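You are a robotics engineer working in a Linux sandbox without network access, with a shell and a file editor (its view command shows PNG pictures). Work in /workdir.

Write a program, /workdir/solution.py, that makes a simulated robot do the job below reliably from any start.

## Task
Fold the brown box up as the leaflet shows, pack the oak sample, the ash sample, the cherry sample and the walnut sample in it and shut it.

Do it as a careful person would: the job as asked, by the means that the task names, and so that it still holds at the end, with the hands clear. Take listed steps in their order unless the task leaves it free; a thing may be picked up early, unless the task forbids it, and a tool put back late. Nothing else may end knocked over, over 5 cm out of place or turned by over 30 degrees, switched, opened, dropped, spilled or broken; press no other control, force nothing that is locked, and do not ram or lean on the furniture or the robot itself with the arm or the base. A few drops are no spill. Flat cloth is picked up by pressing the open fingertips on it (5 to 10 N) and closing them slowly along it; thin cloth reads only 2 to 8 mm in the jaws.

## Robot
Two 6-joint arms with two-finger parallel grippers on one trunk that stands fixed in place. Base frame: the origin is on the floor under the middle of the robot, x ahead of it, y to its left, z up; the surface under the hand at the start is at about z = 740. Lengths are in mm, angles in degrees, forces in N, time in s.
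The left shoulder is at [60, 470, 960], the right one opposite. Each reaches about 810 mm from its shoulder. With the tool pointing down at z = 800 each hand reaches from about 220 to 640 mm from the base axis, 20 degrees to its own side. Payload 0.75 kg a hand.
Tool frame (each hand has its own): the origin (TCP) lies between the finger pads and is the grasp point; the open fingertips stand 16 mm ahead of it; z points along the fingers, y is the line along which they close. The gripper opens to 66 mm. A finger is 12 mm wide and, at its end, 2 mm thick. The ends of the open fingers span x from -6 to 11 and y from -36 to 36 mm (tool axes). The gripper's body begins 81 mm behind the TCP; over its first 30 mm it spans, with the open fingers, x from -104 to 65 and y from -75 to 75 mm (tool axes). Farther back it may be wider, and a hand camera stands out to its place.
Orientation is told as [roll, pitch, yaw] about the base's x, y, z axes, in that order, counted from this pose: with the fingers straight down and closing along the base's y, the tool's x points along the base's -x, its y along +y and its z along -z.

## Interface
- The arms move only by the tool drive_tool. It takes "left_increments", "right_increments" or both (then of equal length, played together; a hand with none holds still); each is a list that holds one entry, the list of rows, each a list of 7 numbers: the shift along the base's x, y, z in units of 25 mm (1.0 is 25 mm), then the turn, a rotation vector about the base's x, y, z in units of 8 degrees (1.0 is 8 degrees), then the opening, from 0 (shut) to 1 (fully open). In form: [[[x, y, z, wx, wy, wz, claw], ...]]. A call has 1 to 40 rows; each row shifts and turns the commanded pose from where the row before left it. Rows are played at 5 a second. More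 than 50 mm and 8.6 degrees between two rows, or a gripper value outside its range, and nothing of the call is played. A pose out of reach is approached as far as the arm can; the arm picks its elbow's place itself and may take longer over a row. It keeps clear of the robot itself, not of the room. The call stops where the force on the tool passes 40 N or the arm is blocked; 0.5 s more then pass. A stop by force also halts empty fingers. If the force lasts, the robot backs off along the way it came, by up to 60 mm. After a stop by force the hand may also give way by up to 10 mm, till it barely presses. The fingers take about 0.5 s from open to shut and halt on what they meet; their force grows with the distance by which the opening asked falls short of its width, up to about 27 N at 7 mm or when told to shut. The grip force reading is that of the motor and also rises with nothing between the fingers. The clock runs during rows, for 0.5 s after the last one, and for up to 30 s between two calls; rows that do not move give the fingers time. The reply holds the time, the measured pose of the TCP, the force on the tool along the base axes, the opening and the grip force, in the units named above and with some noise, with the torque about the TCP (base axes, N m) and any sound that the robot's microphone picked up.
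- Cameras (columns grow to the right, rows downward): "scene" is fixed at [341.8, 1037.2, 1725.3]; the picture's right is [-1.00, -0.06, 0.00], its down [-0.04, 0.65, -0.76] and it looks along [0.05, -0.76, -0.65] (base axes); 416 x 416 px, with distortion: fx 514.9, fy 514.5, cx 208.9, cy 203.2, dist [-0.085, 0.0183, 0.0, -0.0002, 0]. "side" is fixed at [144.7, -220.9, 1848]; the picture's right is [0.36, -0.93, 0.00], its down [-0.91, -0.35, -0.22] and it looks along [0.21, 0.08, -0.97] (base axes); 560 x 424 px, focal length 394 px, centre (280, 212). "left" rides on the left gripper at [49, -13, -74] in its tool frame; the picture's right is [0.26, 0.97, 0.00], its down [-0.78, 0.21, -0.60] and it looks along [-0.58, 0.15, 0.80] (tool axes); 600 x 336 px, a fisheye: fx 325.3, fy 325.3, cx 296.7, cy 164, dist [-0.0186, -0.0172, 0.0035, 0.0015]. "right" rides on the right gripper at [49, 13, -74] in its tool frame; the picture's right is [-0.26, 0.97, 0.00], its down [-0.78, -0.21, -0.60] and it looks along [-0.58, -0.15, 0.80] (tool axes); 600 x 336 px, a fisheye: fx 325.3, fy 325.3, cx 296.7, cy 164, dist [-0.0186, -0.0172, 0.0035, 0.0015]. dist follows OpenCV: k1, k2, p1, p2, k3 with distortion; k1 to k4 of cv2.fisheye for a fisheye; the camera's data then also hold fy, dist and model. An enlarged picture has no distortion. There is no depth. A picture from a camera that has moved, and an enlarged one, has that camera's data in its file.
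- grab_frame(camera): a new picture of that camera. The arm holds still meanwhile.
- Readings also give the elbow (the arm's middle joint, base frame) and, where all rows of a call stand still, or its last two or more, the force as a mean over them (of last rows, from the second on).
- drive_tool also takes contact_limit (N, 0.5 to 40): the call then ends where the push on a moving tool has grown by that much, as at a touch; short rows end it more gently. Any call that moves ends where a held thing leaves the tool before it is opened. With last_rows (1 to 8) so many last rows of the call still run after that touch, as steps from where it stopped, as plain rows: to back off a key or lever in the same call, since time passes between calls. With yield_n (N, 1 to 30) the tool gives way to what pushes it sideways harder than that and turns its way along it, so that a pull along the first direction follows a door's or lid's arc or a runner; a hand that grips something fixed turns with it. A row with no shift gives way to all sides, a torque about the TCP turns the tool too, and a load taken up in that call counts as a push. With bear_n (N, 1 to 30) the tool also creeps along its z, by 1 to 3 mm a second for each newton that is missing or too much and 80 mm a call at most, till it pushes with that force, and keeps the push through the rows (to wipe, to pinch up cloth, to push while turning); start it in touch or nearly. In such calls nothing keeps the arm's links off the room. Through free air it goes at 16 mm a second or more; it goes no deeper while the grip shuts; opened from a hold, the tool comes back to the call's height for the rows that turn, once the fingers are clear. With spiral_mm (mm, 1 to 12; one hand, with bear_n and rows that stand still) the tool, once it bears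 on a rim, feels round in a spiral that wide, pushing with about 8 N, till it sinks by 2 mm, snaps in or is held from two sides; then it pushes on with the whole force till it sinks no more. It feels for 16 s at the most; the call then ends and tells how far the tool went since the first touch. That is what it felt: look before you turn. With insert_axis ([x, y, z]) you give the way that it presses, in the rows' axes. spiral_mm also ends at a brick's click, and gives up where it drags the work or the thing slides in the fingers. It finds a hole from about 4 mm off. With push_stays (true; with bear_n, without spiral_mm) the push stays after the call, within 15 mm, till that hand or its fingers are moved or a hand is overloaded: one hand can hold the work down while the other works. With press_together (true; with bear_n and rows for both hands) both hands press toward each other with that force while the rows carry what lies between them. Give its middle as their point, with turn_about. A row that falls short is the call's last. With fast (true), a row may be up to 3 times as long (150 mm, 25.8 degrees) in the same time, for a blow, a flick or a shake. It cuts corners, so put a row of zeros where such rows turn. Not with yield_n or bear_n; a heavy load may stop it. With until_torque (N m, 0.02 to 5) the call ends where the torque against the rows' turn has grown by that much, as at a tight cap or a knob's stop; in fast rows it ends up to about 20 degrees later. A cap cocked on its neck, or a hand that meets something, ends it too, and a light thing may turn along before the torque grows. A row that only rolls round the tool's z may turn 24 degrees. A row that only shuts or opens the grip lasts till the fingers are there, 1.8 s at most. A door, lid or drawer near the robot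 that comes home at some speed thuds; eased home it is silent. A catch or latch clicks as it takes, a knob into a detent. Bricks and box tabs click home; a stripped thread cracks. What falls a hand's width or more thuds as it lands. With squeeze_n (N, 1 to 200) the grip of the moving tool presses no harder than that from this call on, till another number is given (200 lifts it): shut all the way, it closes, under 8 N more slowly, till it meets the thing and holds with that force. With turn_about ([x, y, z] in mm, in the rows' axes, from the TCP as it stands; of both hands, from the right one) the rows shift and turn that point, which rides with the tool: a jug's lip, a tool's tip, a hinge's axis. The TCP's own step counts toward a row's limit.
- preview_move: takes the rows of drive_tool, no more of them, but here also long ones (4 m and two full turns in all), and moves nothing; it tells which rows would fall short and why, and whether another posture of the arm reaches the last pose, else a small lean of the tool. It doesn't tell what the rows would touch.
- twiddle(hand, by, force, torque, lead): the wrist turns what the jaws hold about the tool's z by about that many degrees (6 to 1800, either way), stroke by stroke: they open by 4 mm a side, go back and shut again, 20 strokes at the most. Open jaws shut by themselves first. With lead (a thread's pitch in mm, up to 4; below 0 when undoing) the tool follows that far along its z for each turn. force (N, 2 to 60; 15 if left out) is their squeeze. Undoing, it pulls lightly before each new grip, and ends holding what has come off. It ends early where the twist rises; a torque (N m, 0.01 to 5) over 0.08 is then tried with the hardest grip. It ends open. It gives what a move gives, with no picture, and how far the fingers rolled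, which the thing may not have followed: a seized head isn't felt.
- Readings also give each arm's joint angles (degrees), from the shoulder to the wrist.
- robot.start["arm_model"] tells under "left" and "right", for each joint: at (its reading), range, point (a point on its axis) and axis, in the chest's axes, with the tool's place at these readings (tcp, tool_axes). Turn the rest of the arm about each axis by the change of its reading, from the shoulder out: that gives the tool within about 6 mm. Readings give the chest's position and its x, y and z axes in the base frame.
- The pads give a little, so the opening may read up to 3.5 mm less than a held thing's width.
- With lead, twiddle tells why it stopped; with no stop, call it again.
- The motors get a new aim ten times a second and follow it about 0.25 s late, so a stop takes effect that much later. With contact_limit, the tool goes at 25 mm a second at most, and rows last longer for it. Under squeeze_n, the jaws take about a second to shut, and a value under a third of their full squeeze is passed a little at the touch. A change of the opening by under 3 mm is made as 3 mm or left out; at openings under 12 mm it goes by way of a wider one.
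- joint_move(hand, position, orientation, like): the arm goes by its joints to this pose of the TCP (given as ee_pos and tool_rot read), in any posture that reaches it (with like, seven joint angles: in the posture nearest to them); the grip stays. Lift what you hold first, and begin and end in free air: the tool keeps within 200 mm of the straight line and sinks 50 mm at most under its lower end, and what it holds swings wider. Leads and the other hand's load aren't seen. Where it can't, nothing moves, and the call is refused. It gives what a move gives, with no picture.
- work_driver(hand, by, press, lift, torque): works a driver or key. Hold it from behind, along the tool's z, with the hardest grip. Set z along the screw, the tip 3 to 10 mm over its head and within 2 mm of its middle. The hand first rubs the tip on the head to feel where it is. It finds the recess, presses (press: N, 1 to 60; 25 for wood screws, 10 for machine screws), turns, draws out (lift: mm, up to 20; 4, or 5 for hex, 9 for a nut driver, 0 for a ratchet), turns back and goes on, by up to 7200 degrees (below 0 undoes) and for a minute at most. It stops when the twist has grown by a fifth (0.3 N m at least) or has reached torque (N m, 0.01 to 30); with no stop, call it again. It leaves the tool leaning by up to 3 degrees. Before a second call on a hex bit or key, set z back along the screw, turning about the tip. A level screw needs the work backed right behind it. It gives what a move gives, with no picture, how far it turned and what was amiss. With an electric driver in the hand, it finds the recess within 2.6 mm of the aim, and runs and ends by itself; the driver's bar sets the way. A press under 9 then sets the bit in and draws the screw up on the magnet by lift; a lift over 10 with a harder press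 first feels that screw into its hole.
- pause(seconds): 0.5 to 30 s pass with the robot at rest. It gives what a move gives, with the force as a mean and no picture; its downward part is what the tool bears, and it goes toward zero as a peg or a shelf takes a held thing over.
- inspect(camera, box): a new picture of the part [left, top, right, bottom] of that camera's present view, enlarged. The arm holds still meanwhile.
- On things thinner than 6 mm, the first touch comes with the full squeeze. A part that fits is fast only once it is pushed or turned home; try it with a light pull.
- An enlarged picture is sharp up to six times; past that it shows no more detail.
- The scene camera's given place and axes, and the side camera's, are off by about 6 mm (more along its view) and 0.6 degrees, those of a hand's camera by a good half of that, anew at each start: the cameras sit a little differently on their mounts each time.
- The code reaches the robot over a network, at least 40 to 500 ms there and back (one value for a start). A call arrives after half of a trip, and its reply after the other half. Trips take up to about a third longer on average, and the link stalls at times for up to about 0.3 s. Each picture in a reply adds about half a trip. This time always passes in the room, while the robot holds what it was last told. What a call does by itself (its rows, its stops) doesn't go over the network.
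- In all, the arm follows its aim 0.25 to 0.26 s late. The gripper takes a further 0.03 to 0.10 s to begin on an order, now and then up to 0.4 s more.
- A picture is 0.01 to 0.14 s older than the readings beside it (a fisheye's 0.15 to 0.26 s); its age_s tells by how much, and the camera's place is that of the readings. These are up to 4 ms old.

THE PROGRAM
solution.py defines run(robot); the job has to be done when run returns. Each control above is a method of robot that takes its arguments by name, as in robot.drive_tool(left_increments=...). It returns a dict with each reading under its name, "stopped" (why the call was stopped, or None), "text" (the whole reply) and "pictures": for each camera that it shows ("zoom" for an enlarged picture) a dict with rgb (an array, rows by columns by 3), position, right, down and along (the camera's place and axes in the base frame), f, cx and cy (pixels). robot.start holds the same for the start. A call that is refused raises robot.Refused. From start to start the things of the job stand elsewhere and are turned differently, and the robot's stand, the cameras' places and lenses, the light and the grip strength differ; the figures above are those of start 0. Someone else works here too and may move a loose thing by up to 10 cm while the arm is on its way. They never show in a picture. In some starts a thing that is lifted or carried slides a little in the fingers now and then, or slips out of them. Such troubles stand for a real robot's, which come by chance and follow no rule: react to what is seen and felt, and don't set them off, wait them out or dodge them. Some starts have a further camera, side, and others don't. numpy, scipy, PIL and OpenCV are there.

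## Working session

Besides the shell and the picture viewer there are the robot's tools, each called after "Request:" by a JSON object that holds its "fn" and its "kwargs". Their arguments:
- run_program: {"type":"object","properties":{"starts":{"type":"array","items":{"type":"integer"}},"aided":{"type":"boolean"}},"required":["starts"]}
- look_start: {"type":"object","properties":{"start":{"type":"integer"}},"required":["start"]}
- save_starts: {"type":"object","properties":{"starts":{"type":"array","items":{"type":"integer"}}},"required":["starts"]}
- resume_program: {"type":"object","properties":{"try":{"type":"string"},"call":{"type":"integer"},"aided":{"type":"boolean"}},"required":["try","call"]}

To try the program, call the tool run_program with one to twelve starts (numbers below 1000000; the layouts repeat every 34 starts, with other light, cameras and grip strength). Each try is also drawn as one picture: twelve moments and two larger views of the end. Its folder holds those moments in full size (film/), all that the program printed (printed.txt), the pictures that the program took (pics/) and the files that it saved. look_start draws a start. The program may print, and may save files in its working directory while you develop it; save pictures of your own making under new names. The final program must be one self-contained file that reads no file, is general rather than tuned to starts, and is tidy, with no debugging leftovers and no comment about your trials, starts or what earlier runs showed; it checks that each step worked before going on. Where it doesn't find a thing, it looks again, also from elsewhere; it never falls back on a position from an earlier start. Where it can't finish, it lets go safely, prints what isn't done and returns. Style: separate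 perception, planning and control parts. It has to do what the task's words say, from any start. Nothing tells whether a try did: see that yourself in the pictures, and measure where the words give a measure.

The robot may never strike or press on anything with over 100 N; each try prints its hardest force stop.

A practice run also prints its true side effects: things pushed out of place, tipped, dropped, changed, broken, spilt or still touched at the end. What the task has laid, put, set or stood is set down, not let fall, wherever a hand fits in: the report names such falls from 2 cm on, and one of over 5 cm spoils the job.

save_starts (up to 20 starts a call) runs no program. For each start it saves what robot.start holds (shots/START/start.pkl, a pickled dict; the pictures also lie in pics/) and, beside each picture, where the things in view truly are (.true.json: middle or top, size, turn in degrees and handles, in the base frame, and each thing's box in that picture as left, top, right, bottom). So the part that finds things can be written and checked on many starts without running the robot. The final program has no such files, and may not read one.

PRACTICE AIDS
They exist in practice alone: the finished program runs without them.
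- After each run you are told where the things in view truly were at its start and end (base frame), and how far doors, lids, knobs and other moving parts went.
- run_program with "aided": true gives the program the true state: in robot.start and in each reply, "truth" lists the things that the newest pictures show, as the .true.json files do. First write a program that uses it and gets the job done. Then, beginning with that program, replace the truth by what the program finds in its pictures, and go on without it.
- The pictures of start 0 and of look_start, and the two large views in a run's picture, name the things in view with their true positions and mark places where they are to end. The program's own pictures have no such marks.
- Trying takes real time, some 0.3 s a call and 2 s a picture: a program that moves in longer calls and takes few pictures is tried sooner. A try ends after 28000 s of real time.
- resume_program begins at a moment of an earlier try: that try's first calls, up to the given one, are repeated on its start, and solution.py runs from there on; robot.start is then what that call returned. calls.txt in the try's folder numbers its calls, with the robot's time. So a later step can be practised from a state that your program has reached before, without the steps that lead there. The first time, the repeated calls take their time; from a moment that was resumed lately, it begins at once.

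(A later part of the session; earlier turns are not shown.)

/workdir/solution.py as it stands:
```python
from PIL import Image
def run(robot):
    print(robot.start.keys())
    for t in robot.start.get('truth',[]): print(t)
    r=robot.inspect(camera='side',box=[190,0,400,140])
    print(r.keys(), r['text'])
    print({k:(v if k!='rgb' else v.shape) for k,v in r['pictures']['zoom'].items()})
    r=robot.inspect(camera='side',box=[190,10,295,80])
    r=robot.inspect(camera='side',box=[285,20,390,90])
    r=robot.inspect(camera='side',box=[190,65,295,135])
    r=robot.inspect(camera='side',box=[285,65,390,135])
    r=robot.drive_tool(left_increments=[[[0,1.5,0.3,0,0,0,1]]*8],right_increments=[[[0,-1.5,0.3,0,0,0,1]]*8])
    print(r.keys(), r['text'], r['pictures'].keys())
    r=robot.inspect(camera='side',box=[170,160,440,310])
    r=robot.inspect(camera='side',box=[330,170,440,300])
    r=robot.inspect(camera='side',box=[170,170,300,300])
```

Request:
{"fn": "run_program", "kwargs": {"starts": [2], "aided": true}}

```text
start 2: the program ran to its end; ended at 8 s after 9 calls; force stops 0; side effects: none; picture: runs/003_start2/film.png
truly, at the start (base frame, mm): brown box middle [398.0, -232.0, 741.0], turned -9.0 degrees; oak sample middle [395.0, 304.0, 750.0], turned 64.0 degrees; brown box inside top [398.0, -230.0, 743.0], turned -9.0 degrees; ash sample middle [335.0, -484.0, 750.0], turned -164.0 degrees; cherry sample middle [535.0, 169.0, 750.0], turned -121.0 degrees; walnut sample middle [650.0, -445.0, 750.0], turned -173.0 degrees; brown box front wall middle [379.0, -347.0, 741.0], turned to -0.0 degrees (shut 90.0, open 0.0); brown box left lid wing middle [334.0, 13.0, 741.0], turned to 0.0 degrees (shut 90.0, open 0.0); brown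 box wall top middle [375.0, -375.0, 741.0], turned to -0.0 degrees (shut 90.0, open 0.0); brown box inner wall middle [371.0, -402.0, 741.0], turned to 0.0 degrees (shut 90.0, open 0.0); brown box left front ear middle [269.0, -330.0, 741.0], turned to -0.0 degrees (shut 90.0, open 0.0); brown box left back ear middle [306.0, -99.0, 741.0], turned to 0.0 degrees (shut 90.0, open 0.0); brown box right front ear middle [489.0, -365.0, 741.0], turned to -0.0 degrees (shut 90.0, open 0.0); brown box lid middle [434.0, -6.0, 741.0], turned to 0.0 degrees (shut 90.0, open 0.0); brown box left side middle [288.0, -214.0, 741.0], turned to 0.0 degrees (shut 90.0, open 0.0); brown box back wall middle [416.0, -116.0, 741.0], turned to -0.0 degrees (shut 90.0, open 0.0)
truly, at the end (base frame, mm): brown box middle [398.0, -232.0, 741.0], turned -9.0 degrees; oak sample middle [395.0, 304.0, 750.0], turned 64.0 degrees; brown box inside top [398.0, -230.0, 743.0], turned -9.0 degrees; ash sample middle [335.0, -484.0, 750.0], turned -164.0 degrees; cherry sample middle [535.0, 169.0, 750.0], turned -121.0 degrees; walnut sample middle [650.0, -445.0, 750.0], turned -173.0 degrees; brown box inner wall middle [371.0, -402.0, 741.0], turned to 0.0 degrees (shut 90.0, open 0.0); brown box wall top middle [375.0, -375.0, 741.0], turned to -0.0 degrees (shut 90.0, open 0.0); brown box lid flap middle [451.0, 99.0, 741.0], turned to 0.0 degrees (shut 90.0, open 0.0); brown box front wall middle [379.0, -347.0, 741.0], turned to -0.0 degrees (shut 90.0, open 0.0); brown box left lid wing middle [334.0, 13.0, 741.0], turned to 0.0 degrees (shut 90.0, open 0.0); brown box right front ear middle [489.0, -365.0, 741.0], turned to -0.0 degrees (shut 90.0, open 0.0)
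truly, parts that move: brown box front wall turns from 90 (shut) to 0 (open) degrees: -0 at the start, -0 to -0 on the way, -0 at the end; brown box left lid wing turns from 90 (shut) to 0 (open) degrees: 0 at the start, 0 to 0 on the way, 0 at the end; brown box wall top turns from 90 (shut) to 0 (open) degrees: -0 at the start, -0 to -0 on the way, -0 at the end; brown box inner wall turns from 90 (shut) to 0 (open) degrees: 0 at the start, 0 to 0 on the way, 0 at the end; brown box left front ear turns from 90 (shut) to 0 (open) degrees: -0 at the start, -0 to -0 on the way, -0 at the end; brown box left back ear turns from 90 (shut) to 0 (open) degrees: 0 at the start, 0 to 0 on the way, 0 at the end; brown box right front ear turns from 90 (shut) to 0 (open) degrees: -0 at the start, -0 to -0 on the way, -0 at the end; brown box lid turns from 90 (shut) to 0 (open) degrees: 0 at the start, 0 to 0 on the way, 0 at the end
name': 'brown box right front ear', 'centre': [489.0, -365.0, 741.0], 'handles': [[482.0, -387.0, 741.0]], 'moves': 'turns', 'axis': [-0.99, 0.16, 0.0], 'pivot': [495.0, -336.0, 741.0], 'now': -0.0, 'shut_open': [90.0, 0.0]}
{'name': 'brown box lid', 'centre': [434.0, -6.0, 741.0], 'moves': 'turns', 'axis': [0.99, -0.16, 0.0], 'pivot': [420.0, -92.0, 741.0], 'now': 0.0, 'shut_open': [90.0, 0.0]}
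{'name': 'brown box left side', 'centre': [288.0, -214.0, 741.0], 'moves': 'turns', 'axis': [0.16, 0.99, 0.0], 'pivot': [312.0, -218.0, 741.0], 'now': 0.0, 'shut_open': [90.0, 0.0]}
{'name': 'brown box back wall', 'centre': [416.0, -116.0, 741.0], 'moves': 'turns', 'axis': [0.99, -0.16, 0.0], 'pivot': [412.0, -141.0, 741.0], 'now': -0.0, 'shut_open': [90.0, 0.0]}
dict_keys(['stopped', 'text', '2.67 times; it has an f, cx and cy of its own', 'truth', 'pictures']) 2.67 times; it has an f, cx and cy of its own
{'position': array([ 180. ,  -61.8, 1847.2]), 'right': array([-0.1347, -0.9909,  0.    ]), 'down': array([-0.956 ,  0.1299, -0.263 ]), 'along': array([ 0.2606, -0.0354, -0.9648]), 'f': 1238.8, 'cx': 240.0, 'cy': 565.3, 'age_s': 0.083, 'rgb': (424, 560, 3)}
dict_keys(['stopped', 'text', 'clock', 'left_ee_pos', 'left_tool_rot', 'left_contact_force', 'left_moment', 'left_gripper_width', 'left_gripper_force', 'left_joint angles', 'left_elbow', 'right_ee_pos', 'right_tool_rot', 'right_contact_force', 'right_moment', 'right_gripper_width', 'right_gripper_force', 'right_joint angles', 'right_elbow', "left joints allow a turn about the tool's z of", "right joints allow a turn about the tool's z of", 'chest position', 'chest axes', 'truth', 'pictures']) clock: 5.7
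left_ee_pos: [291.6, 293.0, 1073.3]
left_tool_rot: [0.4, 0.8, -0.2]
left_contact_force: [3.8, -2.6, 2.3]
left_moment: [-0.01, -0.08, 0.07]
left_gripper_width: 66.0
left_gripper_force: 0.1
left_joint angles: [37.3, -12.3, 0.0, 100.9, 0.2, 92.3, 37.1]
left_elbow: [55.9, 473.0, 1266.0]
right_ee_pos: [357.7, -631.0, 1064.5]
right_tool_rot: [0.8, 1.1, -0.1]
right_contact_force: [-3.8, 2.2, -2.1]
right_moment: [0.06, -0.07, -0.01]
right_gripper_width: 66.0
right_gripper_force: 0.0
right_joint angles: [-28.5, -3.1, 0.0, 92.8, 0.1, 91.6, -28.4]
right_elbow: [98.1, -491.0, 1263.0]
left joints allow a turn about the tool's z of: [210.0, -130.0]
right joints allow a turn about the tool's z of: [200.0, -140.0]
chest position: [-0.0, -0.0, 959.9]
chest axes: [[1.0, 0.0, 0.0], [0.0, 1.0, 0.0], [0.0, 0.0, 1.0]] dict_keys([])
```

```bash
cd /workdir; ls -R runs | head -60; cat runs/003_start2/calls.txt; python3 - <<'E'
import json,glob,pickle
for s in list(range(20,36))+[51,52,68,69]:
    th={}
    for f in glob.glob(f'shots/{s}/pics/*.true.json'):
        for t in json.load(open(f))['things']: th.setdefault(t['name'],t)
    b=th['brown box']
    print(s,b['centre'],b['size'],b['yaw'],th.get('brown box inside',{}).get('size'), [ (k[:3],th[k]['centre'][:2],th[k]['yaw']) for k in th if 'sample' in k], len(th))
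E
```

```text
runs:
003_start2

runs/003_start2:
calls.txt
film
film.png
pics
printed.txt
solution.py

runs/003_start2/film:
00_0s.png
01_0s.png
02_0s.png
03_6s.png
04_6s.png
05_6s.png
06_6s.png
07_6s.png
08_6s.png
09_8s.png
10_8s.png
11_8s.png

runs/003_start2/pics:
000_left.json
000_left.png
000_right.json
000_right.png
000_scene.json
000_scene.png
000_side.json
000_side.png
001_zoom.json
001_zoom.png
002_zoom.json
002_zoom.png
003_zoom.json
003_zoom.png
004_zoom.json
004_zoom.png
005_zoom.json
005_zoom.png
008_zoom.json
008_zoom.png
009_zoom.json
009_zoom.png
010_zoom.json
010_zoom.png
1 0.3 s inspect
2 1.0 s inspect
3 1.6 s inspect
4 2.3 s inspect
5 2.9 s inspect
6 5.7 s drive_tool
7 6.2 s inspect
8 6.8 s inspect
9 7.5 s inspect
20 [353.0, -13.0, 741.0] [173.0, 183.0, 3.0] 13.0 [146.0, 146.0] [('oak', [230.0, 417.0], -60.0), ('ash', [317.0, -298.0], 31.0), ('che', [536.0, 398.0], 47.0), ('wal', [416.0, -437.0], 121.0)] 16
21 [348.0, 35.0, 741.0] [173.0, 183.0, 3.0] 37.0 [146.0, 146.0] [('oak', [425.0, 321.0], -89.0), ('ash', [614.0, -209.0], 74.0), ('che', [422.0, 453.0], -13.0), ('wal', [277.0, -235.0], -31.0)] 16
22 [371.0, -104.0, 741.0] [173.0, 183.0, 3.0] 26.0 [146.0, 146.0] [('oak', [509.0, 161.0], 95.0), ('ash', [315.0, -425.0], 21.0), ('che', [439.0, 236.0], -94.0), ('wal', [412.0, -473.0], 107.0)] 16
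23 [393.0, -3.0, 741.0] [173.0, 183.0, 3.0] 21.0 [146.0, 146.0] [('oak', [568.0, 213.0], 174.0), ('ash', [603.0, -230.0], -170.0), ('che', [547.0, 346.0], -14.0), ('wal', [449.0, -476.0], 105.0)] 16
24 [278.0, -26.0, 741.0] [173.0, 183.0, 3.0] 21.0 [146.0, 146.0] [('oak', [391.0, 287.0], 174.0), ('ash', [391.0, -287.0], 38.0), ('che', [391.0, 395.0], -99.0), ('wal', [509.0, -309.0], -69.0)] 16
25 [416.0, -16.0, 741.0] [173.0, 183.0, 3.0] 17.0 [146.0, 146.0] [('oak', [333.0, 480.0], 0.0), ('ash', [303.0, -265.0], -170.0), ('che', [604.0, 325.0], 67.0), ('wal', [489.0, -319.0], 105.0)] 16
26 [336.0, -14.0, 741.0] [173.0, 183.0, 3.0] 28.0 [146.0, 146.0] [('oak', [389.0, 420.0], -113.0), ('ash', [401.0, -345.0], 4.0), ('che', [426.0, 293.0], -124.0), ('wal', [609.0, -286.0], -19.0)] 16
27 [364.0, -130.0, 741.0] [173.0, 183.0, 3.0] 2.0 [146.0, 146.0] [('oak', [492.0, 322.0], 173.0), ('ash', [328.0, -609.0], -107.0), ('che', [625.0, 69.0], -129.0), ('wal', [361.0, -402.0], -53.0)] 16
28 [392.0, 13.0, 741.0] [173.0, 183.0, 3.0] 17.0 [146.0, 146.0] [('oak', [385.0, 514.0], 37.0), ('ash', [534.0, -277.0], -180.0), ('che', [556.0, 391.0], -18.0), ('wal', [650.0, -356.0], -76.0)] 16
29 [303.0, -35.0, 741.0] [173.0, 183.0, 3.0] 14.0 [146.0, 146.0] [('oak', [498.0, 356.0], 4.0), ('ash', [338.0, -299.0], -54.0), ('che', [474.0, 227.0], -148.0), ('wal', [429.0, -270.0], -65.0)] 16
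30 [450.0, -118.0, 741.0] [173.0, 183.0, 3.0] 33.0 [146.0, 146.0] [('oak', [619.0, 347.0], -23.0), ('ash', [535.0, -373.0], 34.0), ('che', [312.0, 320.0], 72.0), ('wal', [412.0, -495.0], 19.0)] 16
31 [347.0, -118.0, 741.0] [173.0, 183.0, 3.0] -34.0 [146.0, 146.0] [('oak', [415.0, 281.0], -150.0), ('ash', [243.0, -440.0], -127.0), ('che', [438.0, 440.0], 110.0), ('wal', [539.0, -360.0], 47.0)] 16
32 [440.0, 14.0, 741.0] [173.0, 183.0, 3.0] -170.0 [146.0, 146.0] [('oak', [307.0, 247.0], -8.0), ('ash', [484.0, -466.0], 29.0), ('che', [496.0, 326.0], -113.0), ('wal', [311.0, -475.0], -152.0)] 16
33 [364.0, -117.0, 741.0] [173.0, 183.0, 3.0] 5.0 [146.0, 146.0] [('oak', [235.0, 305.0], 142.0), ('ash', [291.0, -445.0], 150.0), ('che', [386.0, 359.0], -78.0), ('wal', [497.0, -462.0], -22.0)] 16
34 [342.0, -49.0, 741.0] [173.0, 183.0, 3.0] 9.0 [146.0, 146.0] [('oak', [439.0, 334.0], 92.0), ('ash', [270.0, -350.0], 50.0), ('che', [660.0, 391.0], 11.0), ('wal', [548.0, -415.0], -151.0)] 16
35 [393.0, 30.0, 741.0] [173.0, 183.0, 3.0] 34.0 [146.0, 146.0] [('oak', [539.0, 250.0], 17.0), ('ash', [444.0, -440.0], -23.0), ('che', [522.0, 384.0], -27.0), ('wal', [652.0, -266.0], -70.0)] 16
51 [338.0, -18.0, 741.0] [173.0, 183.0, 3.0] 167.0 [146.0, 146.0] [('oak', [486.0, 413.0], 110.0), ('ash', [461.0, -334.0], -145.0), ('che', [246.0, 212.0], 1.0), ('wal', [447.0, -456.0], 121.0)] 16
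52 [425.0, 43.0, 741.0] [173.0, 183.0, 3.0] -176.0 [146.0, 146.0] [('oak', [490.0, 362.0], -153.0), ('ash', [432.0, -440.0], -91.0), ('che', [378.0, 518.0], 39.0), ('wal', [648.0, -359.0], -98.0)] 16
68 [342.0, -49.0, 741.0] [173.0, 183.0, 3.0] 9.0 [146.0, 146.0] [('oak', [439.0, 334.0], 92.0), ('ash', [270.0, -350.0], 50.0), ('che', [660.0, 392.0], 11.0), ('wal', [548.0, -415.0], -151.0)] 16
69 [393.0, 30.0, 741.0] [173.0, 183.0, 3.0] 34.0 [146.0, 146.0] [('oak', [539.0, 250.0], 17.0), ('ash', [444.0, -440.0], -23.0), ('che', [522.0, 384.0], -27.0), ('wal', [652.0, -266.0], -70.0)] 16
```

```bash
cd /workdir; python3 -c "
from PIL import Image
W=Image.new('RGB',(560*2,424*2))
for k in range(4): W.paste(Image.open(f'runs/003_start2/pics/00{k+2}_zoom.png'),(560*(k%2),424*(k//2)))
W.resize((1680,1272),Image.LANCZOS).save('/tmp/m.png')
W=Image.new('RGB',(560*3,424))
for k in range(3): W.paste(Image.open(f'runs/003_start2/pics/0{k+8:02d}_zoom.png'),(560*(k),0))
W.save('/tmp/m2.png')
"
```

```text
(no output)
```

View /tmp/m.png

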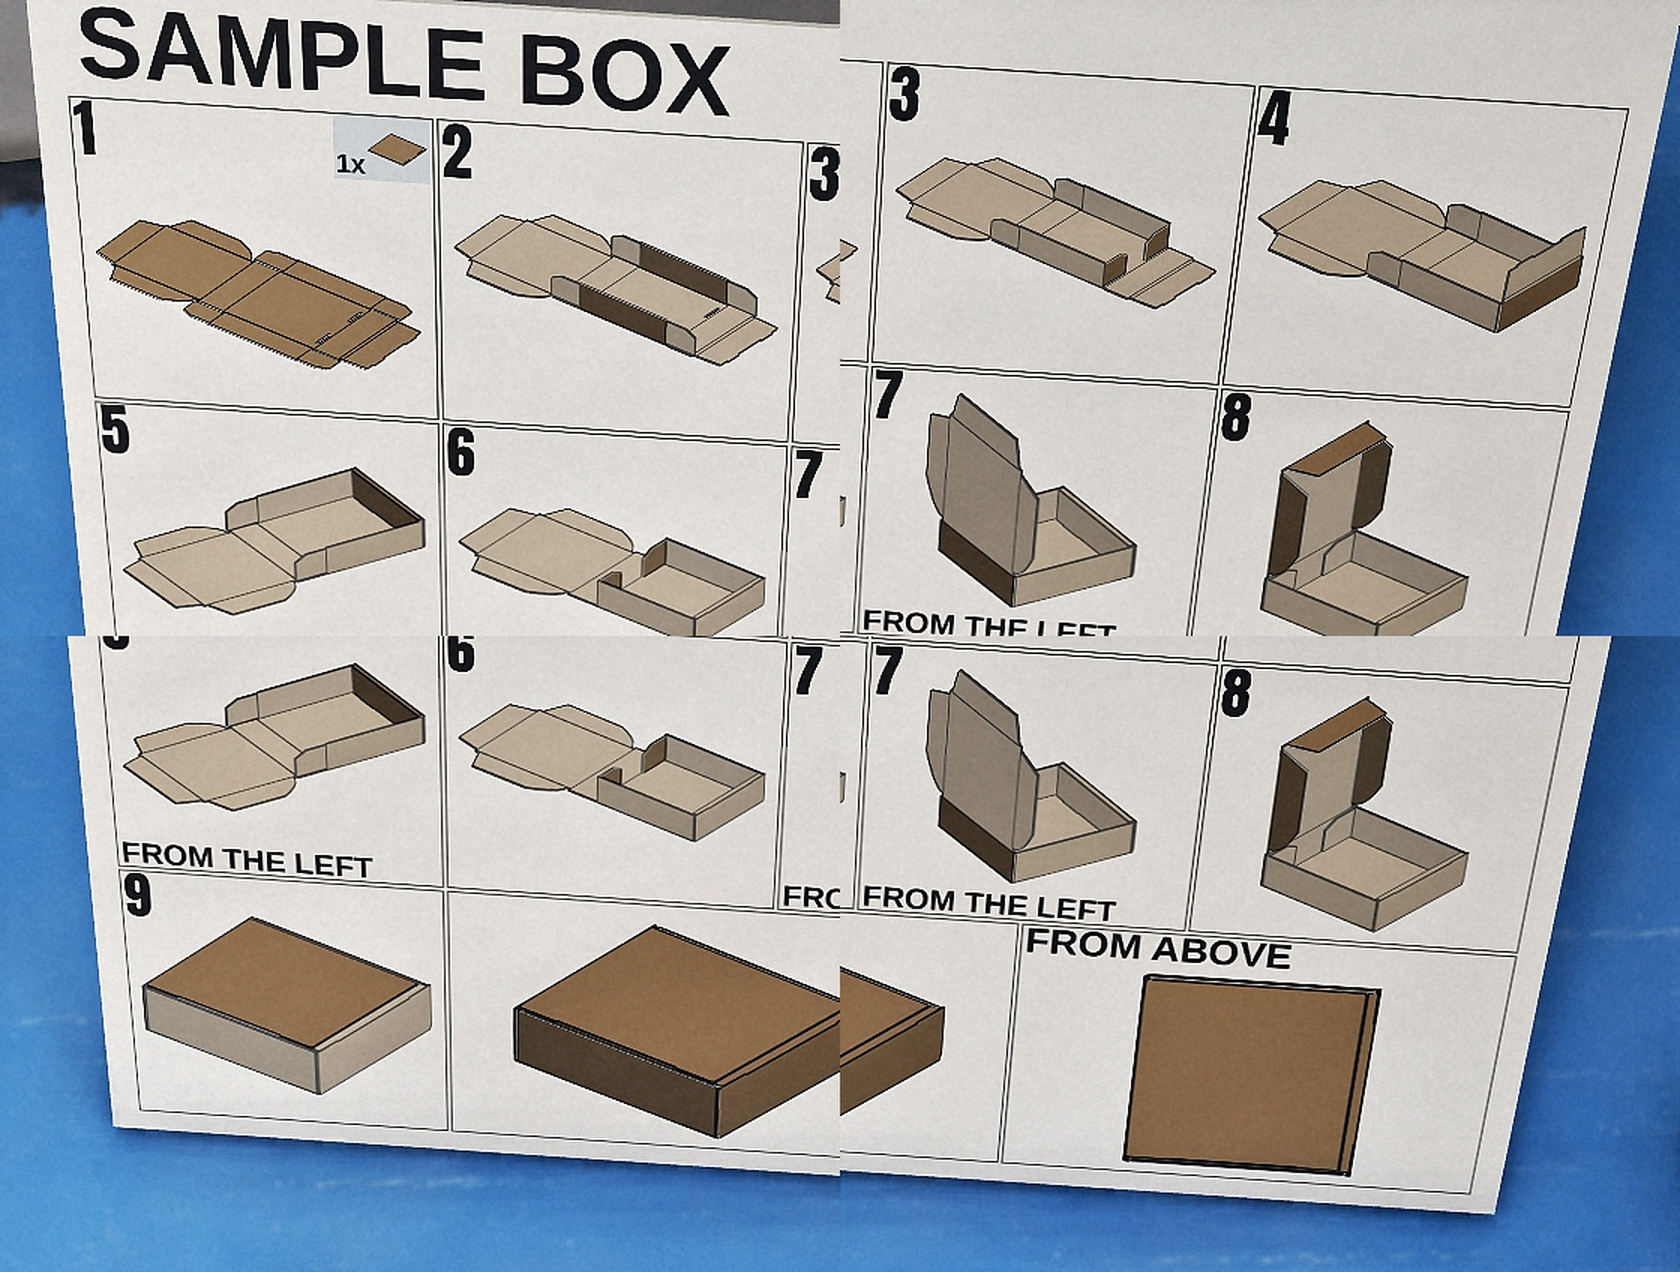

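View /tmp/m2.png

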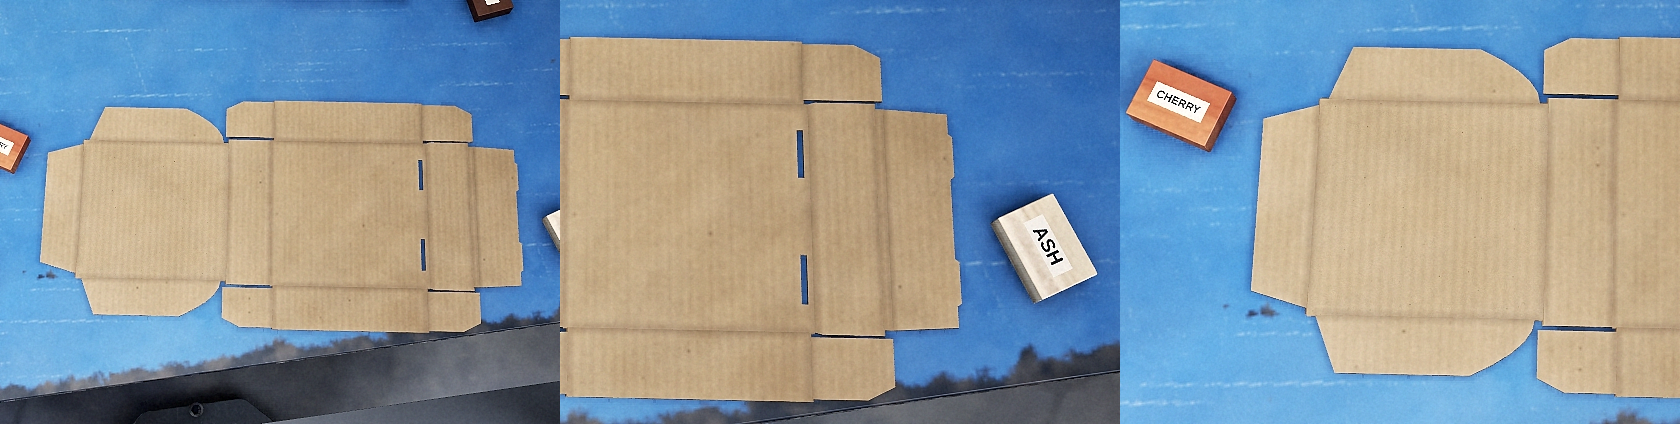

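View /workdir/runs/003_start2/film.png

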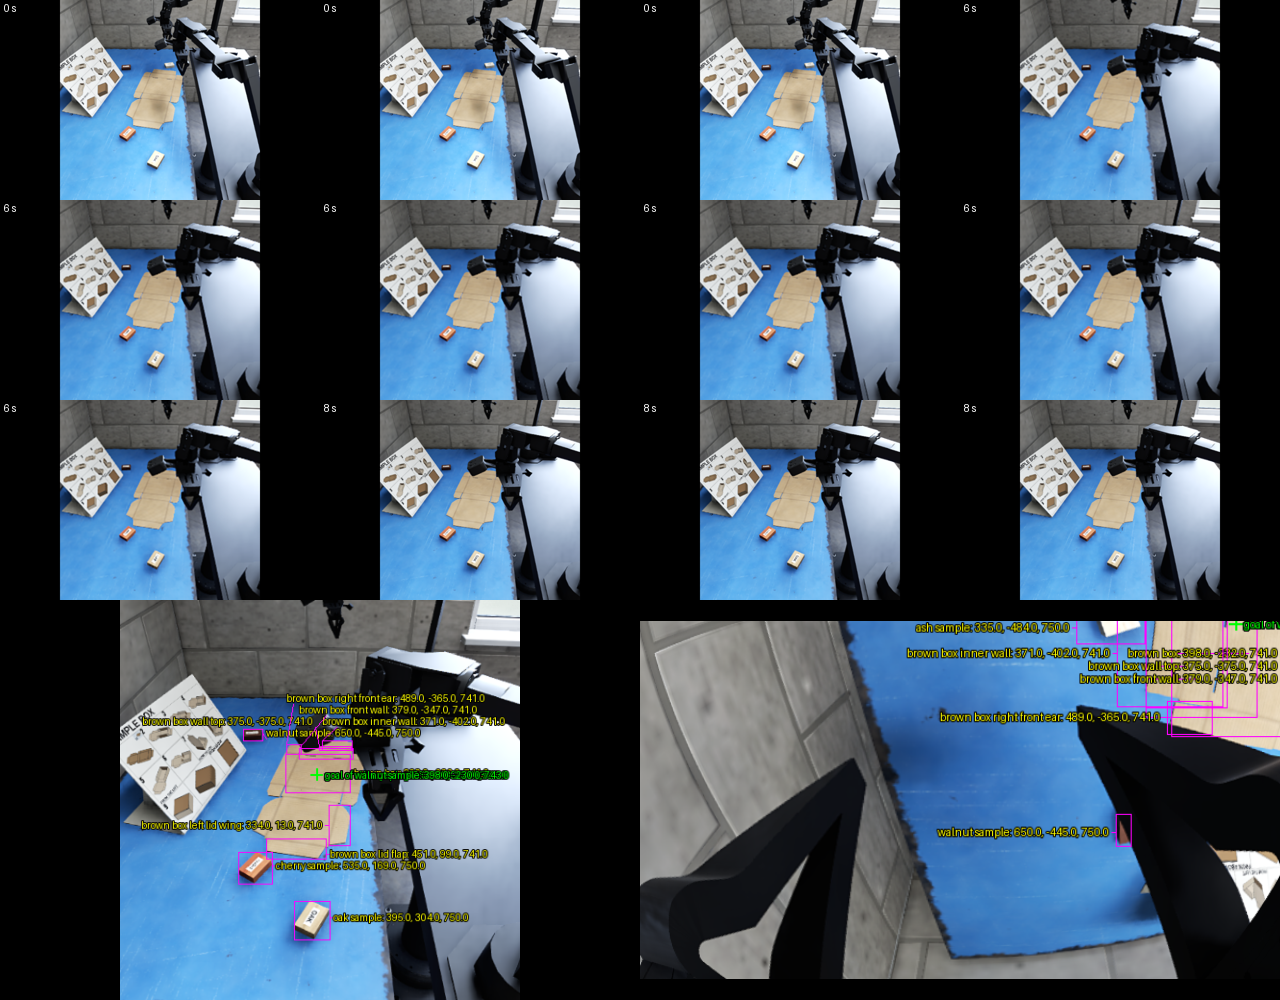

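```bash
cd /workdir; pip list 2>/dev/null | head -40; which gcc g++ cc; python3 - <<'E'
import json,glob,pickle,numpy as np
acc={}
for s in range(34):
    th={}
    for f in glob.glob(f'shots/{s}/pics/*.true.json'):
        for t in json.load(open(f))['things']: th.setdefault(t['name'],t)
    b=th['brown box']; c=np.array(b['centre']);
    # refine yaw from far parts
    a=np.radians(b['yaw'])
    for n in ['brown box lid flap','brown box lid']:
        if n in th:
            d=np.array(th[n]['centre'])-c; a=np.arctan2(-d[0],d[1]); break
    R=np.array([[np.cos(a),np.sin(a),0],[-np.sin(a),np.cos(a),0],[0,0,1]])
    for n,t in th.items():
        if 'pivot' in t:
            acc.setdefault(n,[]).append(np.r_[R@(np.array(t['pivot'])-c),R@(np.array(t['centre'])-c),R@(np.array(t.get('handles',[t['centre']])[0])-c)])
for n,v in acc.items(): print(n,len(v),np.round(np.mean(v,0),1)[[0,1,3,4,6,7]])
for s in range(0,34,3):
    d=pickle.load(open(f'shots/{s}/start.pkl','rb'))
    print(s,d['left_ee_pos'],d['right_ee_pos'],[ (k,np.round(p['position']),round(p['f'])) for k,p in d['pictures'].items() if k in('scene','side')], d['arm_model']['left']['point'][1])
E
```

```text
brown box right lid wing 20 [ 81.9 228.2 101.4 231.4 115.8 242.9]
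brown box right back ear 15 [112.1  88.1 111.5 116.1 107.1 137.6]
brown box lid 34 [-1.000e-01  1.416e+02  0.000e+00  2.282e+02  0.000e+00  2.282e+02]
brown box back wall 33 [-1.000e-01  9.160e+01 -0.000e+00  1.167e+02 -0.000e+00  1.167e+02]
brown box inner wall 26 [   0.2 -148.5    0.2 -173.     0.2 -189.7]
brown box wall top 30 [  -0.  -141.6    0.  -145.3    0.  -145.3]
brown box front wall 33 [  -0.   -91.7    0.  -116.8    0.  -116.8]
brown box right front ear 20 [ 112.3  -88.2  111.6 -117.3  107.4 -140.2]
brown box lid flap 13 [  0.  314.6  -0.  335.1  -0.  348.7]
brown box right side 12 [ 8.650e+01 -1.000e-01  1.117e+02 -1.000e-01  1.117e+02 -1.000e-01]
brown box left front ear 28 [-112.3  -88.3 -111.5 -117.5 -101.5 -140.1]
brown box left side 25 [-8.640e+01 -1.000e-01 -1.116e+02 -0.000e+00 -1.116e+02 -0.000e+00]
brown box left back ear 25 [-112.2   88.1 -111.6  116.2 -101.5  137.6]
brown box left lid wing 25 [ -82.1  228.3 -101.7  231.6 -116.1  243. ]
0 [391.9, 143.6, 975.2] [396.6, -229.1, 1006.2] [('scene', array([ 342., 1037., 1725.]), 515), ('side', array([ 145., -221., 1848.]), 394)] [60.0, 470.0, 0.0]
3 [328.2, 132.4, 1041.7] [308.3, -172.6, 1062.7] [('scene', array([ 526.,  774., 1403.]), 381), ('side', array([-252.,  838., 1585.]), 582)] [60.0, 470.0, 0.0]
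6 [344.9, 76.5, 1022.8] [355.9, -268.0, 1051.5] [('scene', array([ 631.,  955., 1888.]), 474), ('side', array([ 147., -272., 1862.]), 471)] [60.0, 470.0, 0.0]
9 [273.0, 96.3, 1072.0] [272.6, -96.0, 1064.0] [('scene', array([  67., 1020., 1598.]), 515), ('side', array([ 702., -168., 2118.]), 582)] [60.0, 470.0, 0.0]
12 [329.3, 127.7, 1019.5] [367.2, -198.7, 1022.8] [('scene', array([ 611.,  708., 1476.]), 384), ('side', array([  68.,  803., 1075.]), 582)] [60.0, 470.0, 0.0]
15 [282.8, 61.0, 1055.4] [364.2, -292.6, 967.3] [('scene', array([  68., -790., 1908.]), 515), ('side', array([ 183., -111., 1790.]), 490)] [60.0, 470.0, 0.0]
18 [325.6, 137.9, 1008.9] [339.7, -92.1, 965.8] [('scene', array([  34., 1144., 1570.]), 501), ('side', array([ 535.,  321., 2223.]), 474)] [60.0, 470.0, 0.0]
21 [417.5, 263.9, 1005.5] [277.2, -81.3, 1071.2] [('scene', array([ 805.,  720., 1448.]), 391), ('side', array([ 123.,  337., 1800.]), 433)] [60.0, 470.0, 0.0]
24 [368.3, 197.2, 988.3] [369.0, -193.6, 983.4] [('scene', array([ 656.,  763., 1379.]), 430), ('side', array([  78., -202., 1778.]), 529)] [60.0, 470.0, 0.0]
27 [285.3, 43.9, 1061.8] [339.9, -354.0, 1066.2] [('scene', array([ 410.,  605., 1530.]), 360), ('side', array([ 491., -147., 1882.]), 520)] [60.0, 470.0, 0.0]
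30 [335.8, 109.0, 1032.4] [364.0, -203.8, 1002.2] [('scene', array([ 834.,  621., 1443.]), 374), ('side', array([ 182.,    5., 1856.]), 507)] [60.0, 470.0, 0.0]
33 [348.3, 55.3, 992.7] [352.6, -223.9, 984.1] [('scene', array([ 723., 1031., 1548.]), 515), ('side', array([ 113.,   11., 1860.]), 526)] [60.0, 470.0, 0.0]which: no gcc in (/usr/local/sbin:/usr/local/bin:/usr/sbin:/usr/bin:/sbin:/bin)
which: no g++ in (/usr/local/sbin:/usr/local/bin:/usr/sbin:/usr/bin:/sbin:/bin)
which: no cc in (/usr/local/sbin:/usr/local/bin:/usr/sbin:/usr/bin:/sbin:/bin)
```

```bash
mkdir -p /workdir/src /workdir/exp; cd /workdir; python3 -c "
import numpy,scipy,cv2,PIL; print(numpy.__version__,scipy.__version__,cv2.__version__)
import importlib
for m in ['matplotlib','mujoco','numba','skimage','trimesh']:
    print(m, importlib.util.find_spec(m) is not None)
"
cat > exp/lib0.py <<'E'
import numpy as np, math, json, pickle
from scipy.spatial.transform import Rotation as Rot
np.set_printoptions(precision=1, suppress=True, linewidth=200)
R0 = np.diag([-1.0, 1.0, -1.0])
def rot_of(rpy): return Rot.from_euler('xyz', rpy, degrees=True).as_matrix() @ R0
def rpy_of(R): return Rot.from_matrix(R @ R0.T).as_euler('xyz', degrees=True)
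def rv(axis, deg):
    a=np.array(axis,float); return Rot.from_rotvec(a/np.linalg.norm(a)*np.radians(deg)).as_matrix()
def pose(r,h): return np.array(r[h+'_ee_pos'],float), rot_of(r[h+'_tool_rot'])
def show(r,tag='',hands=('left','right')):
    s=f"{tag} t={r.get('clock')}"
    for h in hands:
        s+=f" | {h[0].upper()} p{np.array(r[h+'_ee_pos'])} r{np.array(r[h+'_tool_rot'])} F{np.array(r[h+'_contact_force'])} w{r[h+'_gripper_width']}"
    if r.get('stopped'): s+=' STOP '+str(r['stopped'])
    print(s)
E
cat > exp/e1.py <<'E'
def run(robot):
    r=robot.start; show(r,'start')
    def go(h,rows,**k):
        r=robot.drive_tool(**{h+'_increments':[rows]},**k); return r
    for i in range(3):
        r=go('right',[[0,0,0,0,0,0,1]]*2); show(r,'zero',['right'])
    print([t['name'] for t in r['truth']])
    for i in range(6):
        r=go('right',[[0,0,-0.08,0,0,0,1]]); show(r,'z-2',['right'])
    for i in range(6):
        r=go('right',[[0,0,0.08,0,0,0,1]]); show(r,'z+2',['right'])
    for i in range(6):
        r=go('right',[[0.08,0,0,0,0,0,1]]); show(r,'x+2',['right'])
    for i in range(6):
        r=go('right',[[-0.08,0,0,0,0,0,1]]); show(r,'x-2',['right'])
    r=go('right',[[0,0,-1,0,0,0,1]]*4); show(r,'z-100',['right'])
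    r=go('right',[[0,0,0,0,0,0,1]]*2); show(r,'zero',['right'])
    r=robot.pause(seconds=2); show(r,'pause',['right'])
    r=go('right',[[0,0,1,0,0,0,1]]*4); show(r,'z+100',['right'])
    r=go('right',[[0,0,0,0,0,0,1]]*2); show(r,'zero',['right'])
    print(robot.preview_move(right_increments=[[[20,0,0,0,0,0,1]]])['text'])
    r=robot.grab_frame(camera='side'); print(r.keys(),r['text'])
    print([t['name'] for t in r['truth']])
    r=go('right',[[0,0,0,0,0,0,1]]*2)
    print([t['name'] for t in r['truth']])
    def zoom(cam,P,half):
        c=robot.start['pictures'][cam]
        d=P-c['position']; z=d@c['along']; u=c['cx']+c['f']*d@c['right']/z; v=c['cy']+c['f']*d@c['down']/z
        h=half*c['f']/z
        H,W=c['rgb'].shape[:2]
        return robot.inspect(camera=cam,box=[u-h*W/H,v-h,u+h*W/H,v+h])
    p,R=pose(r,'left')
    zoom('scene',p+[0,0,60],130)
    zoom('scene',p+[0,0,30],70)
    r=go('left',[[0,0,0,0,0,1,1]]*11); show(r)
    zoom('scene',p+[0,0,60],130)
    zoom('scene',p+[0,0,30],70)
    r=go('left',[[0,0,0,0,0,0,0]]*3); show(r)
    zoom('scene',p+[0,0,30],70)
    r=robot.grab_frame(camera='left')
E
cat exp/lib0.py exp/e1.py > solution.py
```

```text
2.3.5 1.16.1 4.12.0
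matplotlib False
mujoco True
numba False
skimage False
trimesh False
```

Request:
{"fn": "run_program", "kwargs": {"starts": [0], "aided": true}}

```text
start 0: the program ran to its end; ended at 38 s after 43 calls; force stops 0; side effects: none; picture: runs/004_start0/film.png
truly, at the start (base frame, mm): brown box middle [342.0, -49.0, 741.0], turned 9.0 degrees; oak sample middle [439.0, 334.0, 750.0], turned 92.0 degrees; brown box inside top [342.0, -47.0, 743.0], turned 9.0 degrees; ash sample middle [270.0, -350.0, 750.0], turned 50.0 degrees; cherry sample middle [660.0, 392.0, 750.0], turned 11.0 degrees; walnut sample middle [548.0, -415.0, 750.0], turned -151.0 degrees; brown box right lid wing middle [407.0, 195.0, 741.0], turned to 0.0 degrees (shut 90.0, open 0.0); brown box right back ear middle [435.0, 83.0, 741.0], turned to 0.0 degrees (shut 90.0, open 0.0); brown box lid middle [308.0, 177.0, 741.0], turned to 0.0 degrees (shut 90.0, open 0.0); brown box back wall middle [325.0, 66.0, 741.0], turned to -0.0 degrees (shut 90.0, open 0.0); brown box inner wall middle [369.0, -220.0, 741.0], turned to 0.0 degrees (shut 90.0, open 0.0); brown box wall top middle [365.0, -192.0, 741.0], turned to -0.0 degrees (shut 90.0, open 0.0); brown box front wall middle [360.0, -164.0, 741.0], turned to -0.0 degrees (shut 90.0, open 0.0); brown box right front ear middle [471.0, -148.0, 741.0], turned to -0.0 degrees (shut 90.0, open 0.0); brown box lid flap middle [291.0, 282.0, 741.0], turned to 0.0 degrees (shut 90.0, open 0.0); brown box right side middle [453.0, -32.0, 741.0], turned to 0.0 degrees (shut 90.0, open 0.0)
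truly, at the end (base frame, mm): brown box middle [342.0, -49.0, 741.0], turned 9.0 degrees; oak sample middle [439.0, 334.0, 750.0], turned 92.0 degrees; brown box inside top [342.0, -47.0, 743.0], turned 9.0 degrees; ash sample middle [270.0, -350.0, 750.0], turned 50.0 degrees; cherry sample middle [660.0, 392.0, 750.0], turned 11.0 degrees; walnut sample middle [548.0, -415.0, 750.0], turned -151.0 degrees; brown box right lid wing middle [407.0, 195.0, 741.0], turned to 0.0 degrees (shut 90.0, open 0.0); brown box right back ear middle [435.0, 83.0, 741.0], turned to 0.0 degrees (shut 90.0, open 0.0); brown box lid middle [308.0, 177.0, 741.0], turned to 0.0 degrees (shut 90.0, open 0.0); brown box back wall middle [325.0, 66.0, 741.0], turned to -0.0 degrees (shut 90.0, open 0.0); brown box inner wall middle [369.0, -220.0, 741.0], turned to 0.0 degrees (shut 90.0, open 0.0); brown box wall top middle [365.0, -192.0, 741.0], turned to -0.0 degrees (shut 90.0, open 0.0); brown box front wall middle [360.0, -164.0, 741.0], turned to -0.0 degrees (shut 90.0, open 0.0); brown box right front ear middle [471.0, -148.0, 741.0], turned to -0.0 degrees (shut 90.0, open 0.0); brown box lid flap middle [291.0, 282.0, 741.0], turned to 0.0 degrees (shut 90.0, open 0.0); brown box right side middle [453.0, -32.0, 741.0], turned to 0.0 degrees (shut 90.0, open 0.0)
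truly, parts that move: brown box right lid wing turns from 90 (shut) to 0 (open) degrees: 0 at the start, 0 to 0 on the way, 0 at the end; brown box right back ear turns from 90 (shut) to 0 (open) degrees: 0 at the start, 0 to 0 on the way, 0 at the end; brown box lid turns from 90 (shut) to 0 (open) degrees: 0 at the start, 0 to 0 on the way, 0 at the end; brown box back wall turns from 90 (shut) to 0 (open) degrees: -0 at the start, -0 to -0 on the way, -0 at the end; brown box inner wall turns from 90 (shut) to 0 (open) degrees: 0 at the start, 0 to 0 on the way, 0 at the end; brown box wall top turns from 90 (shut) to 0 (open) degrees: -0 at the start, -0 to -0 on the way, -0 at the end; brown box front wall turns from 90 (shut) to 0 (open) degrees: -0 at the start, -0 to -0 on the way, -0 at the end; brown box right front ear turns from 90 (shut) to 0 (open) degrees: -0 at the start, -0 to -0 on the way, -0 at the end
0.9  0.2] F[-3.7 -2.5 -2.7] w66.0
x+2 t=15.0 | R p[ 397.3 -228.6 1006.6] r[-0.6  0.8  0.2] F[-5.5 -3.1 -2. ] w66.0
x+2 t=15.8 | R p[ 399.4 -228.7 1006.8] r[-0.6  0.8  0.2] F[-4.6 -3.2 -2.7] w66.0
x+2 t=16.7 | R p[ 401.5 -228.9 1006.6] r[-0.6  0.8  0.2] F[-5.3 -3.2 -1.8] w66.0
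x+2 t=17.5 | R p[ 403.6 -229.3 1006.6] r[-0.6  0.8  0.2] F[-4.8 -2.3 -1.5] w66.0
x+2 t=18.4 | R p[ 405.4 -228.7 1006.3] r[-0.6  0.8  0.2] F[-5.3 -2.9 -2.3] w66.0
x-2 t=19.2 | R p[ 405.7 -228.9 1006.3] r[-0.6  0.8  0.2] F[-1.7 -1.1 -0.5] w66.0
x-2 t=20.1 | R p[ 405.9 -228.7 1006.2] r[-0.6  0.8  0.2] F[2.8 2.5 1.7] w66.0
x-2 t=20.9 | R p[ 404.7 -229.4 1003.9] r[-0.7  1.   0.2] F[4.  2.8 1. ] w66.0
x-2 t=21.8 | R p[ 403.5 -229.1 1002.5] r[-0.9  1.2  0.2] F[5.8 3.2 1.3] w66.0
x-2 t=22.6 | R p[ 401.7 -228.9 1002.4] r[-0.9  1.2  0.2] F[6.2 3.  0.8] w66.0
x-2 t=23.4 | R p[ 400.  -229.8 1002. ] r[-0.9  1.2  0.2] F[5.3 2.8 1.1] w66.0
z-100 t=24.9 | R p[ 397.4 -230.9  912.3] r[-0.2  0.2  0.2] F[1.3 0.3 1.5] w66.0
zero t=25.9 | R p[ 397.2 -230.9  910.8] r[-0.3  0.3  0.2] F[-0.9 -0.3  1.8] w66.0
pause t=28.6 | R p[ 397.  -231.   910.4] r[-0.3  0.4  0.2] F[-0.3 -0.6  1.8] w66.0
z+100 t=30.0 | R p[ 396.4 -231.   997.2] r[-1.3  1.7  0.2] F[-0.5 -0.4 -1.6] w66.0
zero t=31.1 | R p[ 396.8 -230.9  998. ] r[-1.2  1.7  0.2] F[ 0.8 -0.1 -2.2] w66.0
right hand would fall short: row 1 (row 1: the arm is stretched; short by 342.0 mm and 0.0 degrees; no clear posture reaches the last pose from here)
dict_keys(['stopped', 'text', 'taken', 'truth', 'pictures']) taken
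['brown box', 'oak sample', 'brown box inside', 'ash sample', 'cherry sample', 'walnut sample', 'brown box right lid wing', 'brown box right back ear', 'brown box lid', 'brown box back wall', 'brown box inner wall', 'brown box wall top', 'brown box front wall', 'brown box right front ear', 'brown box lid flap', 'brown box right side']
['brown box', 'oak sample', 'brown box inside', 'ash sample', 'cherry sample', 'walnut sample', 'brown box right lid wing', 'brown box right back ear', 'brown box lid', 'brown box back wall', 'brown box inner wall', 'brown box wall top', 'brown box front wall', 'brown box right front ear', 'brown box lid flap', 'brown box right side']
 t=35.6 | L p[391.4 143.9 975.2] r[ 1.2 -1.  87.2] F[-1.3  1.8 -1.1] w66.0 | R p[ 396.6 -230.6  999.3] r[-1.1  1.5  0.2] F[-0.1 -0.1 -1.7] w66.0
 t=37.7 | L p[391.5 143.8 975.3] r[ 1.1 -1.  87.7] F[-2.1  1.4 -0.1] w0.0 | R p[ 396.8 -230.5  999.8] r[-1.1  1.5  0.2] F[ 0.4  0.  -2.1] w66.0
```

```bash
cd /workdir; d=$(ls -d runs/* | tail -1); cat $d/printed.txt; ls $d/pics/*.png
```

```text
start t=0.0 | L p[391.9 143.6 975.2] r[ 0.9  1.  -0.2] F[-0.6 -1.4 -0.5] w66.0 | R p[ 396.6 -229.1 1006.2] r[-0.7  0.9  0.2] F[ 0.6  0.4 -0.1] w66.0
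zero t=1.0 | R p[ 396.5 -229.1 1006.2] r[-0.7  0.9  0.2] F[ 0.4 -0.5 -0.2] w66.0
zero t=2.1 | R p[ 396.5 -229.1 1006.2] r[-0.7  0.9  0.2] F[-0.6 -0.7 -0.6] w66.0
zero t=3.1 | R p[ 396.5 -229.  1006.2] r[-0.7  0.9  0.2] F[-0.4 -1.  -0.9] w66.0
['brown box', 'oak sample', 'brown box inside', 'ash sample', 'cherry sample', 'walnut sample', 'brown box right lid wing', 'brown box right back ear', 'brown box lid', 'brown box back wall', 'brown box inner wall', 'brown box wall top', 'brown box front wall', 'brown box right front ear', 'brown box lid flap', 'brown box right side']
z-2 t=3.9 | R p[ 396.5 -229.  1006.2] r[-0.7  0.9  0.2] F[ 0.6 -0.5  0.6] w66.0
z-2 t=4.8 | R p[ 397.4 -228.5 1005.7] r[-0.5  0.6  0.2] F[1.5 1.2 2.7] w66.0
z-2 t=5.6 | R p[ 397.5 -228.3 1004.8] r[-0.4  0.5  0.2] F[1.8 0.4 1.7] w66.0
z-2 t=6.5 | R p[ 397.  -228.5 1001.6] r[-0.5  0.6  0.2] F[1.2 2.  1.3] w66.0
z-2 t=7.4 | R p[ 397.7 -228.5 1001.3] r[-0.4  0.5  0.2] F[ 0.7 -0.4  2.5] w66.0
z-2 t=8.3 | R p[ 397.  -228.5  998.6] r[-0.4  0.5  0.2] F[1.4 0.2 1.6] w66.0
z+2 t=9.1 | R p[ 396.8 -229.   997.9] r[-0.5  0.6  0.2] F[-1.4  0.  -0.4] w66.0
z+2 t=9.9 | R p[ 395.1 -230.1  997.9] r[-0.8  1.1  0.2] F[-3.3 -2.7 -1.5] w66.0
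z+2 t=10.8 | R p[ 394.7 -230.4  998.3] r[-0.9  1.2  0.2] F[-3.4 -2.8 -1.9] w66.0
z+2 t=11.6 | R p[ 394.6 -230.2  998.8] r[-0.9  1.2  0.2] F[-2.6 -2.3 -1.2] w66.0
z+2 t=12.5 | R p[ 394.7 -230.2 1000.4] r[-0.9  1.2  0.2] F[-2.7 -1.7 -2. ] w66.0
z+2 t=13.3 | R p[ 395.1 -230.2 1002.7] r[-0.9  1.2  0.2] F[-1.2 -1.2 -1.8] w66.0
x+2 t=14.2 | R p[ 396.5 -229.  1005.6] r[-0.7  0.9  0.2] F[-3.7 -2.5 -2.7] w66.0
x+2 t=15.0 | R p[ 397.3 -228.6 1006.6] r[-0.6  0.8  0.2] F[-5.5 -3.1 -2. ] w66.0
x+2 t=15.8 | R p[ 399.4 -228.7 1006.8] r[-0.6  0.8  0.2] F[-4.6 -3.2 -2.7] w66.0
x+2 t=16.7 | R p[ 401.5 -228.9 1006.6] r[-0.6  0.8  0.2] F[-5.3 -3.2 -1.8] w66.0
x+2 t=17.5 | R p[ 403.6 -229.3 1006.6] r[-0.6  0.8  0.2] F[-4.8 -2.3 -1.5] w66.0
x+2 t=18.4 | R p[ 405.4 -228.7 1006.3] r[-0.6  0.8  0.2] F[-5.3 -2.9 -2.3] w66.0
x-2 t=19.2 | R p[ 405.7 -228.9 1006.3] r[-0.6  0.8  0.2] F[-1.7 -1.1 -0.5] w66.0
x-2 t=20.1 | R p[ 405.9 -228.7 1006.2] r[-0.6  0.8  0.2] F[2.8 2.5 1.7] w66.0
x-2 t=20.9 | R p[ 404.7 -229.4 1003.9] r[-0.7  1.   0.2] F[4.  2.8 1. ] w66.0
x-2 t=21.8 | R p[ 403.5 -229.1 1002.5] r[-0.9  1.2  0.2] F[5.8 3.2 1.3] w66.0
x-2 t=22.6 | R p[ 401.7 -228.9 1002.4] r[-0.9  1.2  0.2] F[6.2 3.  0.8] w66.0
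x-2 t=23.4 | R p[ 400.  -229.8 1002. ] r[-0.9  1.2  0.2] F[5.3 2.8 1.1] w66.0
z-100 t=24.9 | R p[ 397.4 -230.9  912.3] r[-0.2  0.2  0.2] F[1.3 0.3 1.5] w66.0
zero t=25.9 | R p[ 397.2 -230.9  910.8] r[-0.3  0.3  0.2] F[-0.9 -0.3  1.8] w66.0
pause t=28.6 | R p[ 397.  -231.   910.4] r[-0.3  0.4  0.2] F[-0.3 -0.6  1.8] w66.0
z+100 t=30.0 | R p[ 396.4 -231.   997.2] r[-1.3  1.7  0.2] F[-0.5 -0.4 -1.6] w66.0
zero t=31.1 | R p[ 396.8 -230.9  998. ] r[-1.2  1.7  0.2] F[ 0.8 -0.1 -2.2] w66.0
right hand would fall short: row 1 (row 1: the arm is stretched; short by 342.0 mm and 0.0 degrees; no clear posture reaches the last pose from here)
dict_keys(['stopped', 'text', 'taken', 'truth', 'pictures']) taken
['brown box', 'oak sample', 'brown box inside', 'ash sample', 'cherry sample', 'walnut sample', 'brown box right lid wing', 'brown box right back ear', 'brown box lid', 'brown box back wall', 'brown box inner wall', 'brown box wall top', 'brown box front wall', 'brown box right front ear', 'brown box lid flap', 'brown box right side']
['brown box', 'oak sample', 'brown box inside', 'ash sample', 'cherry sample', 'walnut sample', 'brown box right lid wing', 'brown box right back ear', 'brown box lid', 'brown box back wall', 'brown box inner wall', 'brown box wall top', 'brown box front wall', 'brown box right front ear', 'brown box lid flap', 'brown box right side']
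 t=35.6 | L p[391.4 143.9 975.2] r[ 1.2 -1.  87.2] F[-1.3  1.8 -1.1] w66.0 | R p[ 396.6 -230.6  999.3] r[-1.1  1.5  0.2] F[-0.1 -0.1 -1.7] w66.0
 t=37.7 | L p[391.5 143.8 975.3] r[ 1.1 -1.  87.7] F[-2.1  1.4 -0.1] w0.0 | R p[ 396.8 -230.5  999.8] r[-1.1  1.5  0.2] F[ 0.4  0.  -2.1] w66.0
runs/004_start0/pics/000_left.png
runs/004_start0/pics/000_right.png
runs/004_start0/pics/000_scene.png
runs/004_start0/pics/000_side.png
runs/004_start0/pics/040_side.png
runs/004_start0/pics/042_zoom.png
runs/004_start0/pics/043_zoom.png
runs/004_start0/pics/045_zoom.png
runs/004_start0/pics/046_zoom.png
runs/004_start0/pics/049_zoom.png
runs/004_start0/pics/050_left.png
```

```bash
cd /workdir; cat > exp/mont.py <<'E'
import sys,glob,os
from PIL import Image, ImageDraw
def mont(files,cols,out='/tmp/m.png',scale=1.0,label=True):
    ims=[Image.open(f).convert('RGB') for f in files]
    if scale!=1: ims=[i.resize((int(i.width*scale),int(i.height*scale)),Image.LANCZOS) for i in ims]
    w=max(i.width for i in ims);h=max(i.height for i in ims)
    W=Image.new('RGB',(w*cols,h*((len(ims)+cols-1)//cols)))
    for k,(i,f) in enumerate(zip(ims,files)):
        W.paste(i,(w*(k%cols),h*(k//cols)))
        if label: ImageDraw.Draw(W).text((w*(k%cols)+3,h*(k//cols)+3),os.path.basename(f)[:-4],fill=(255,255,0))
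    W.save(out)
if __name__=='__main__':
    cols=int(sys.argv[1]); scale=float(sys.argv[2]); mont(sys.argv[3:],cols,scale=scale)
E
python3 exp/mont.py 3 1 runs/004_start0/pics/04[2-9]*zoom.png runs/004_start0/pics/050_left.png; python3 -c "import mujoco; print(mujoco.__version__)"
```

```text
3.10.0
```

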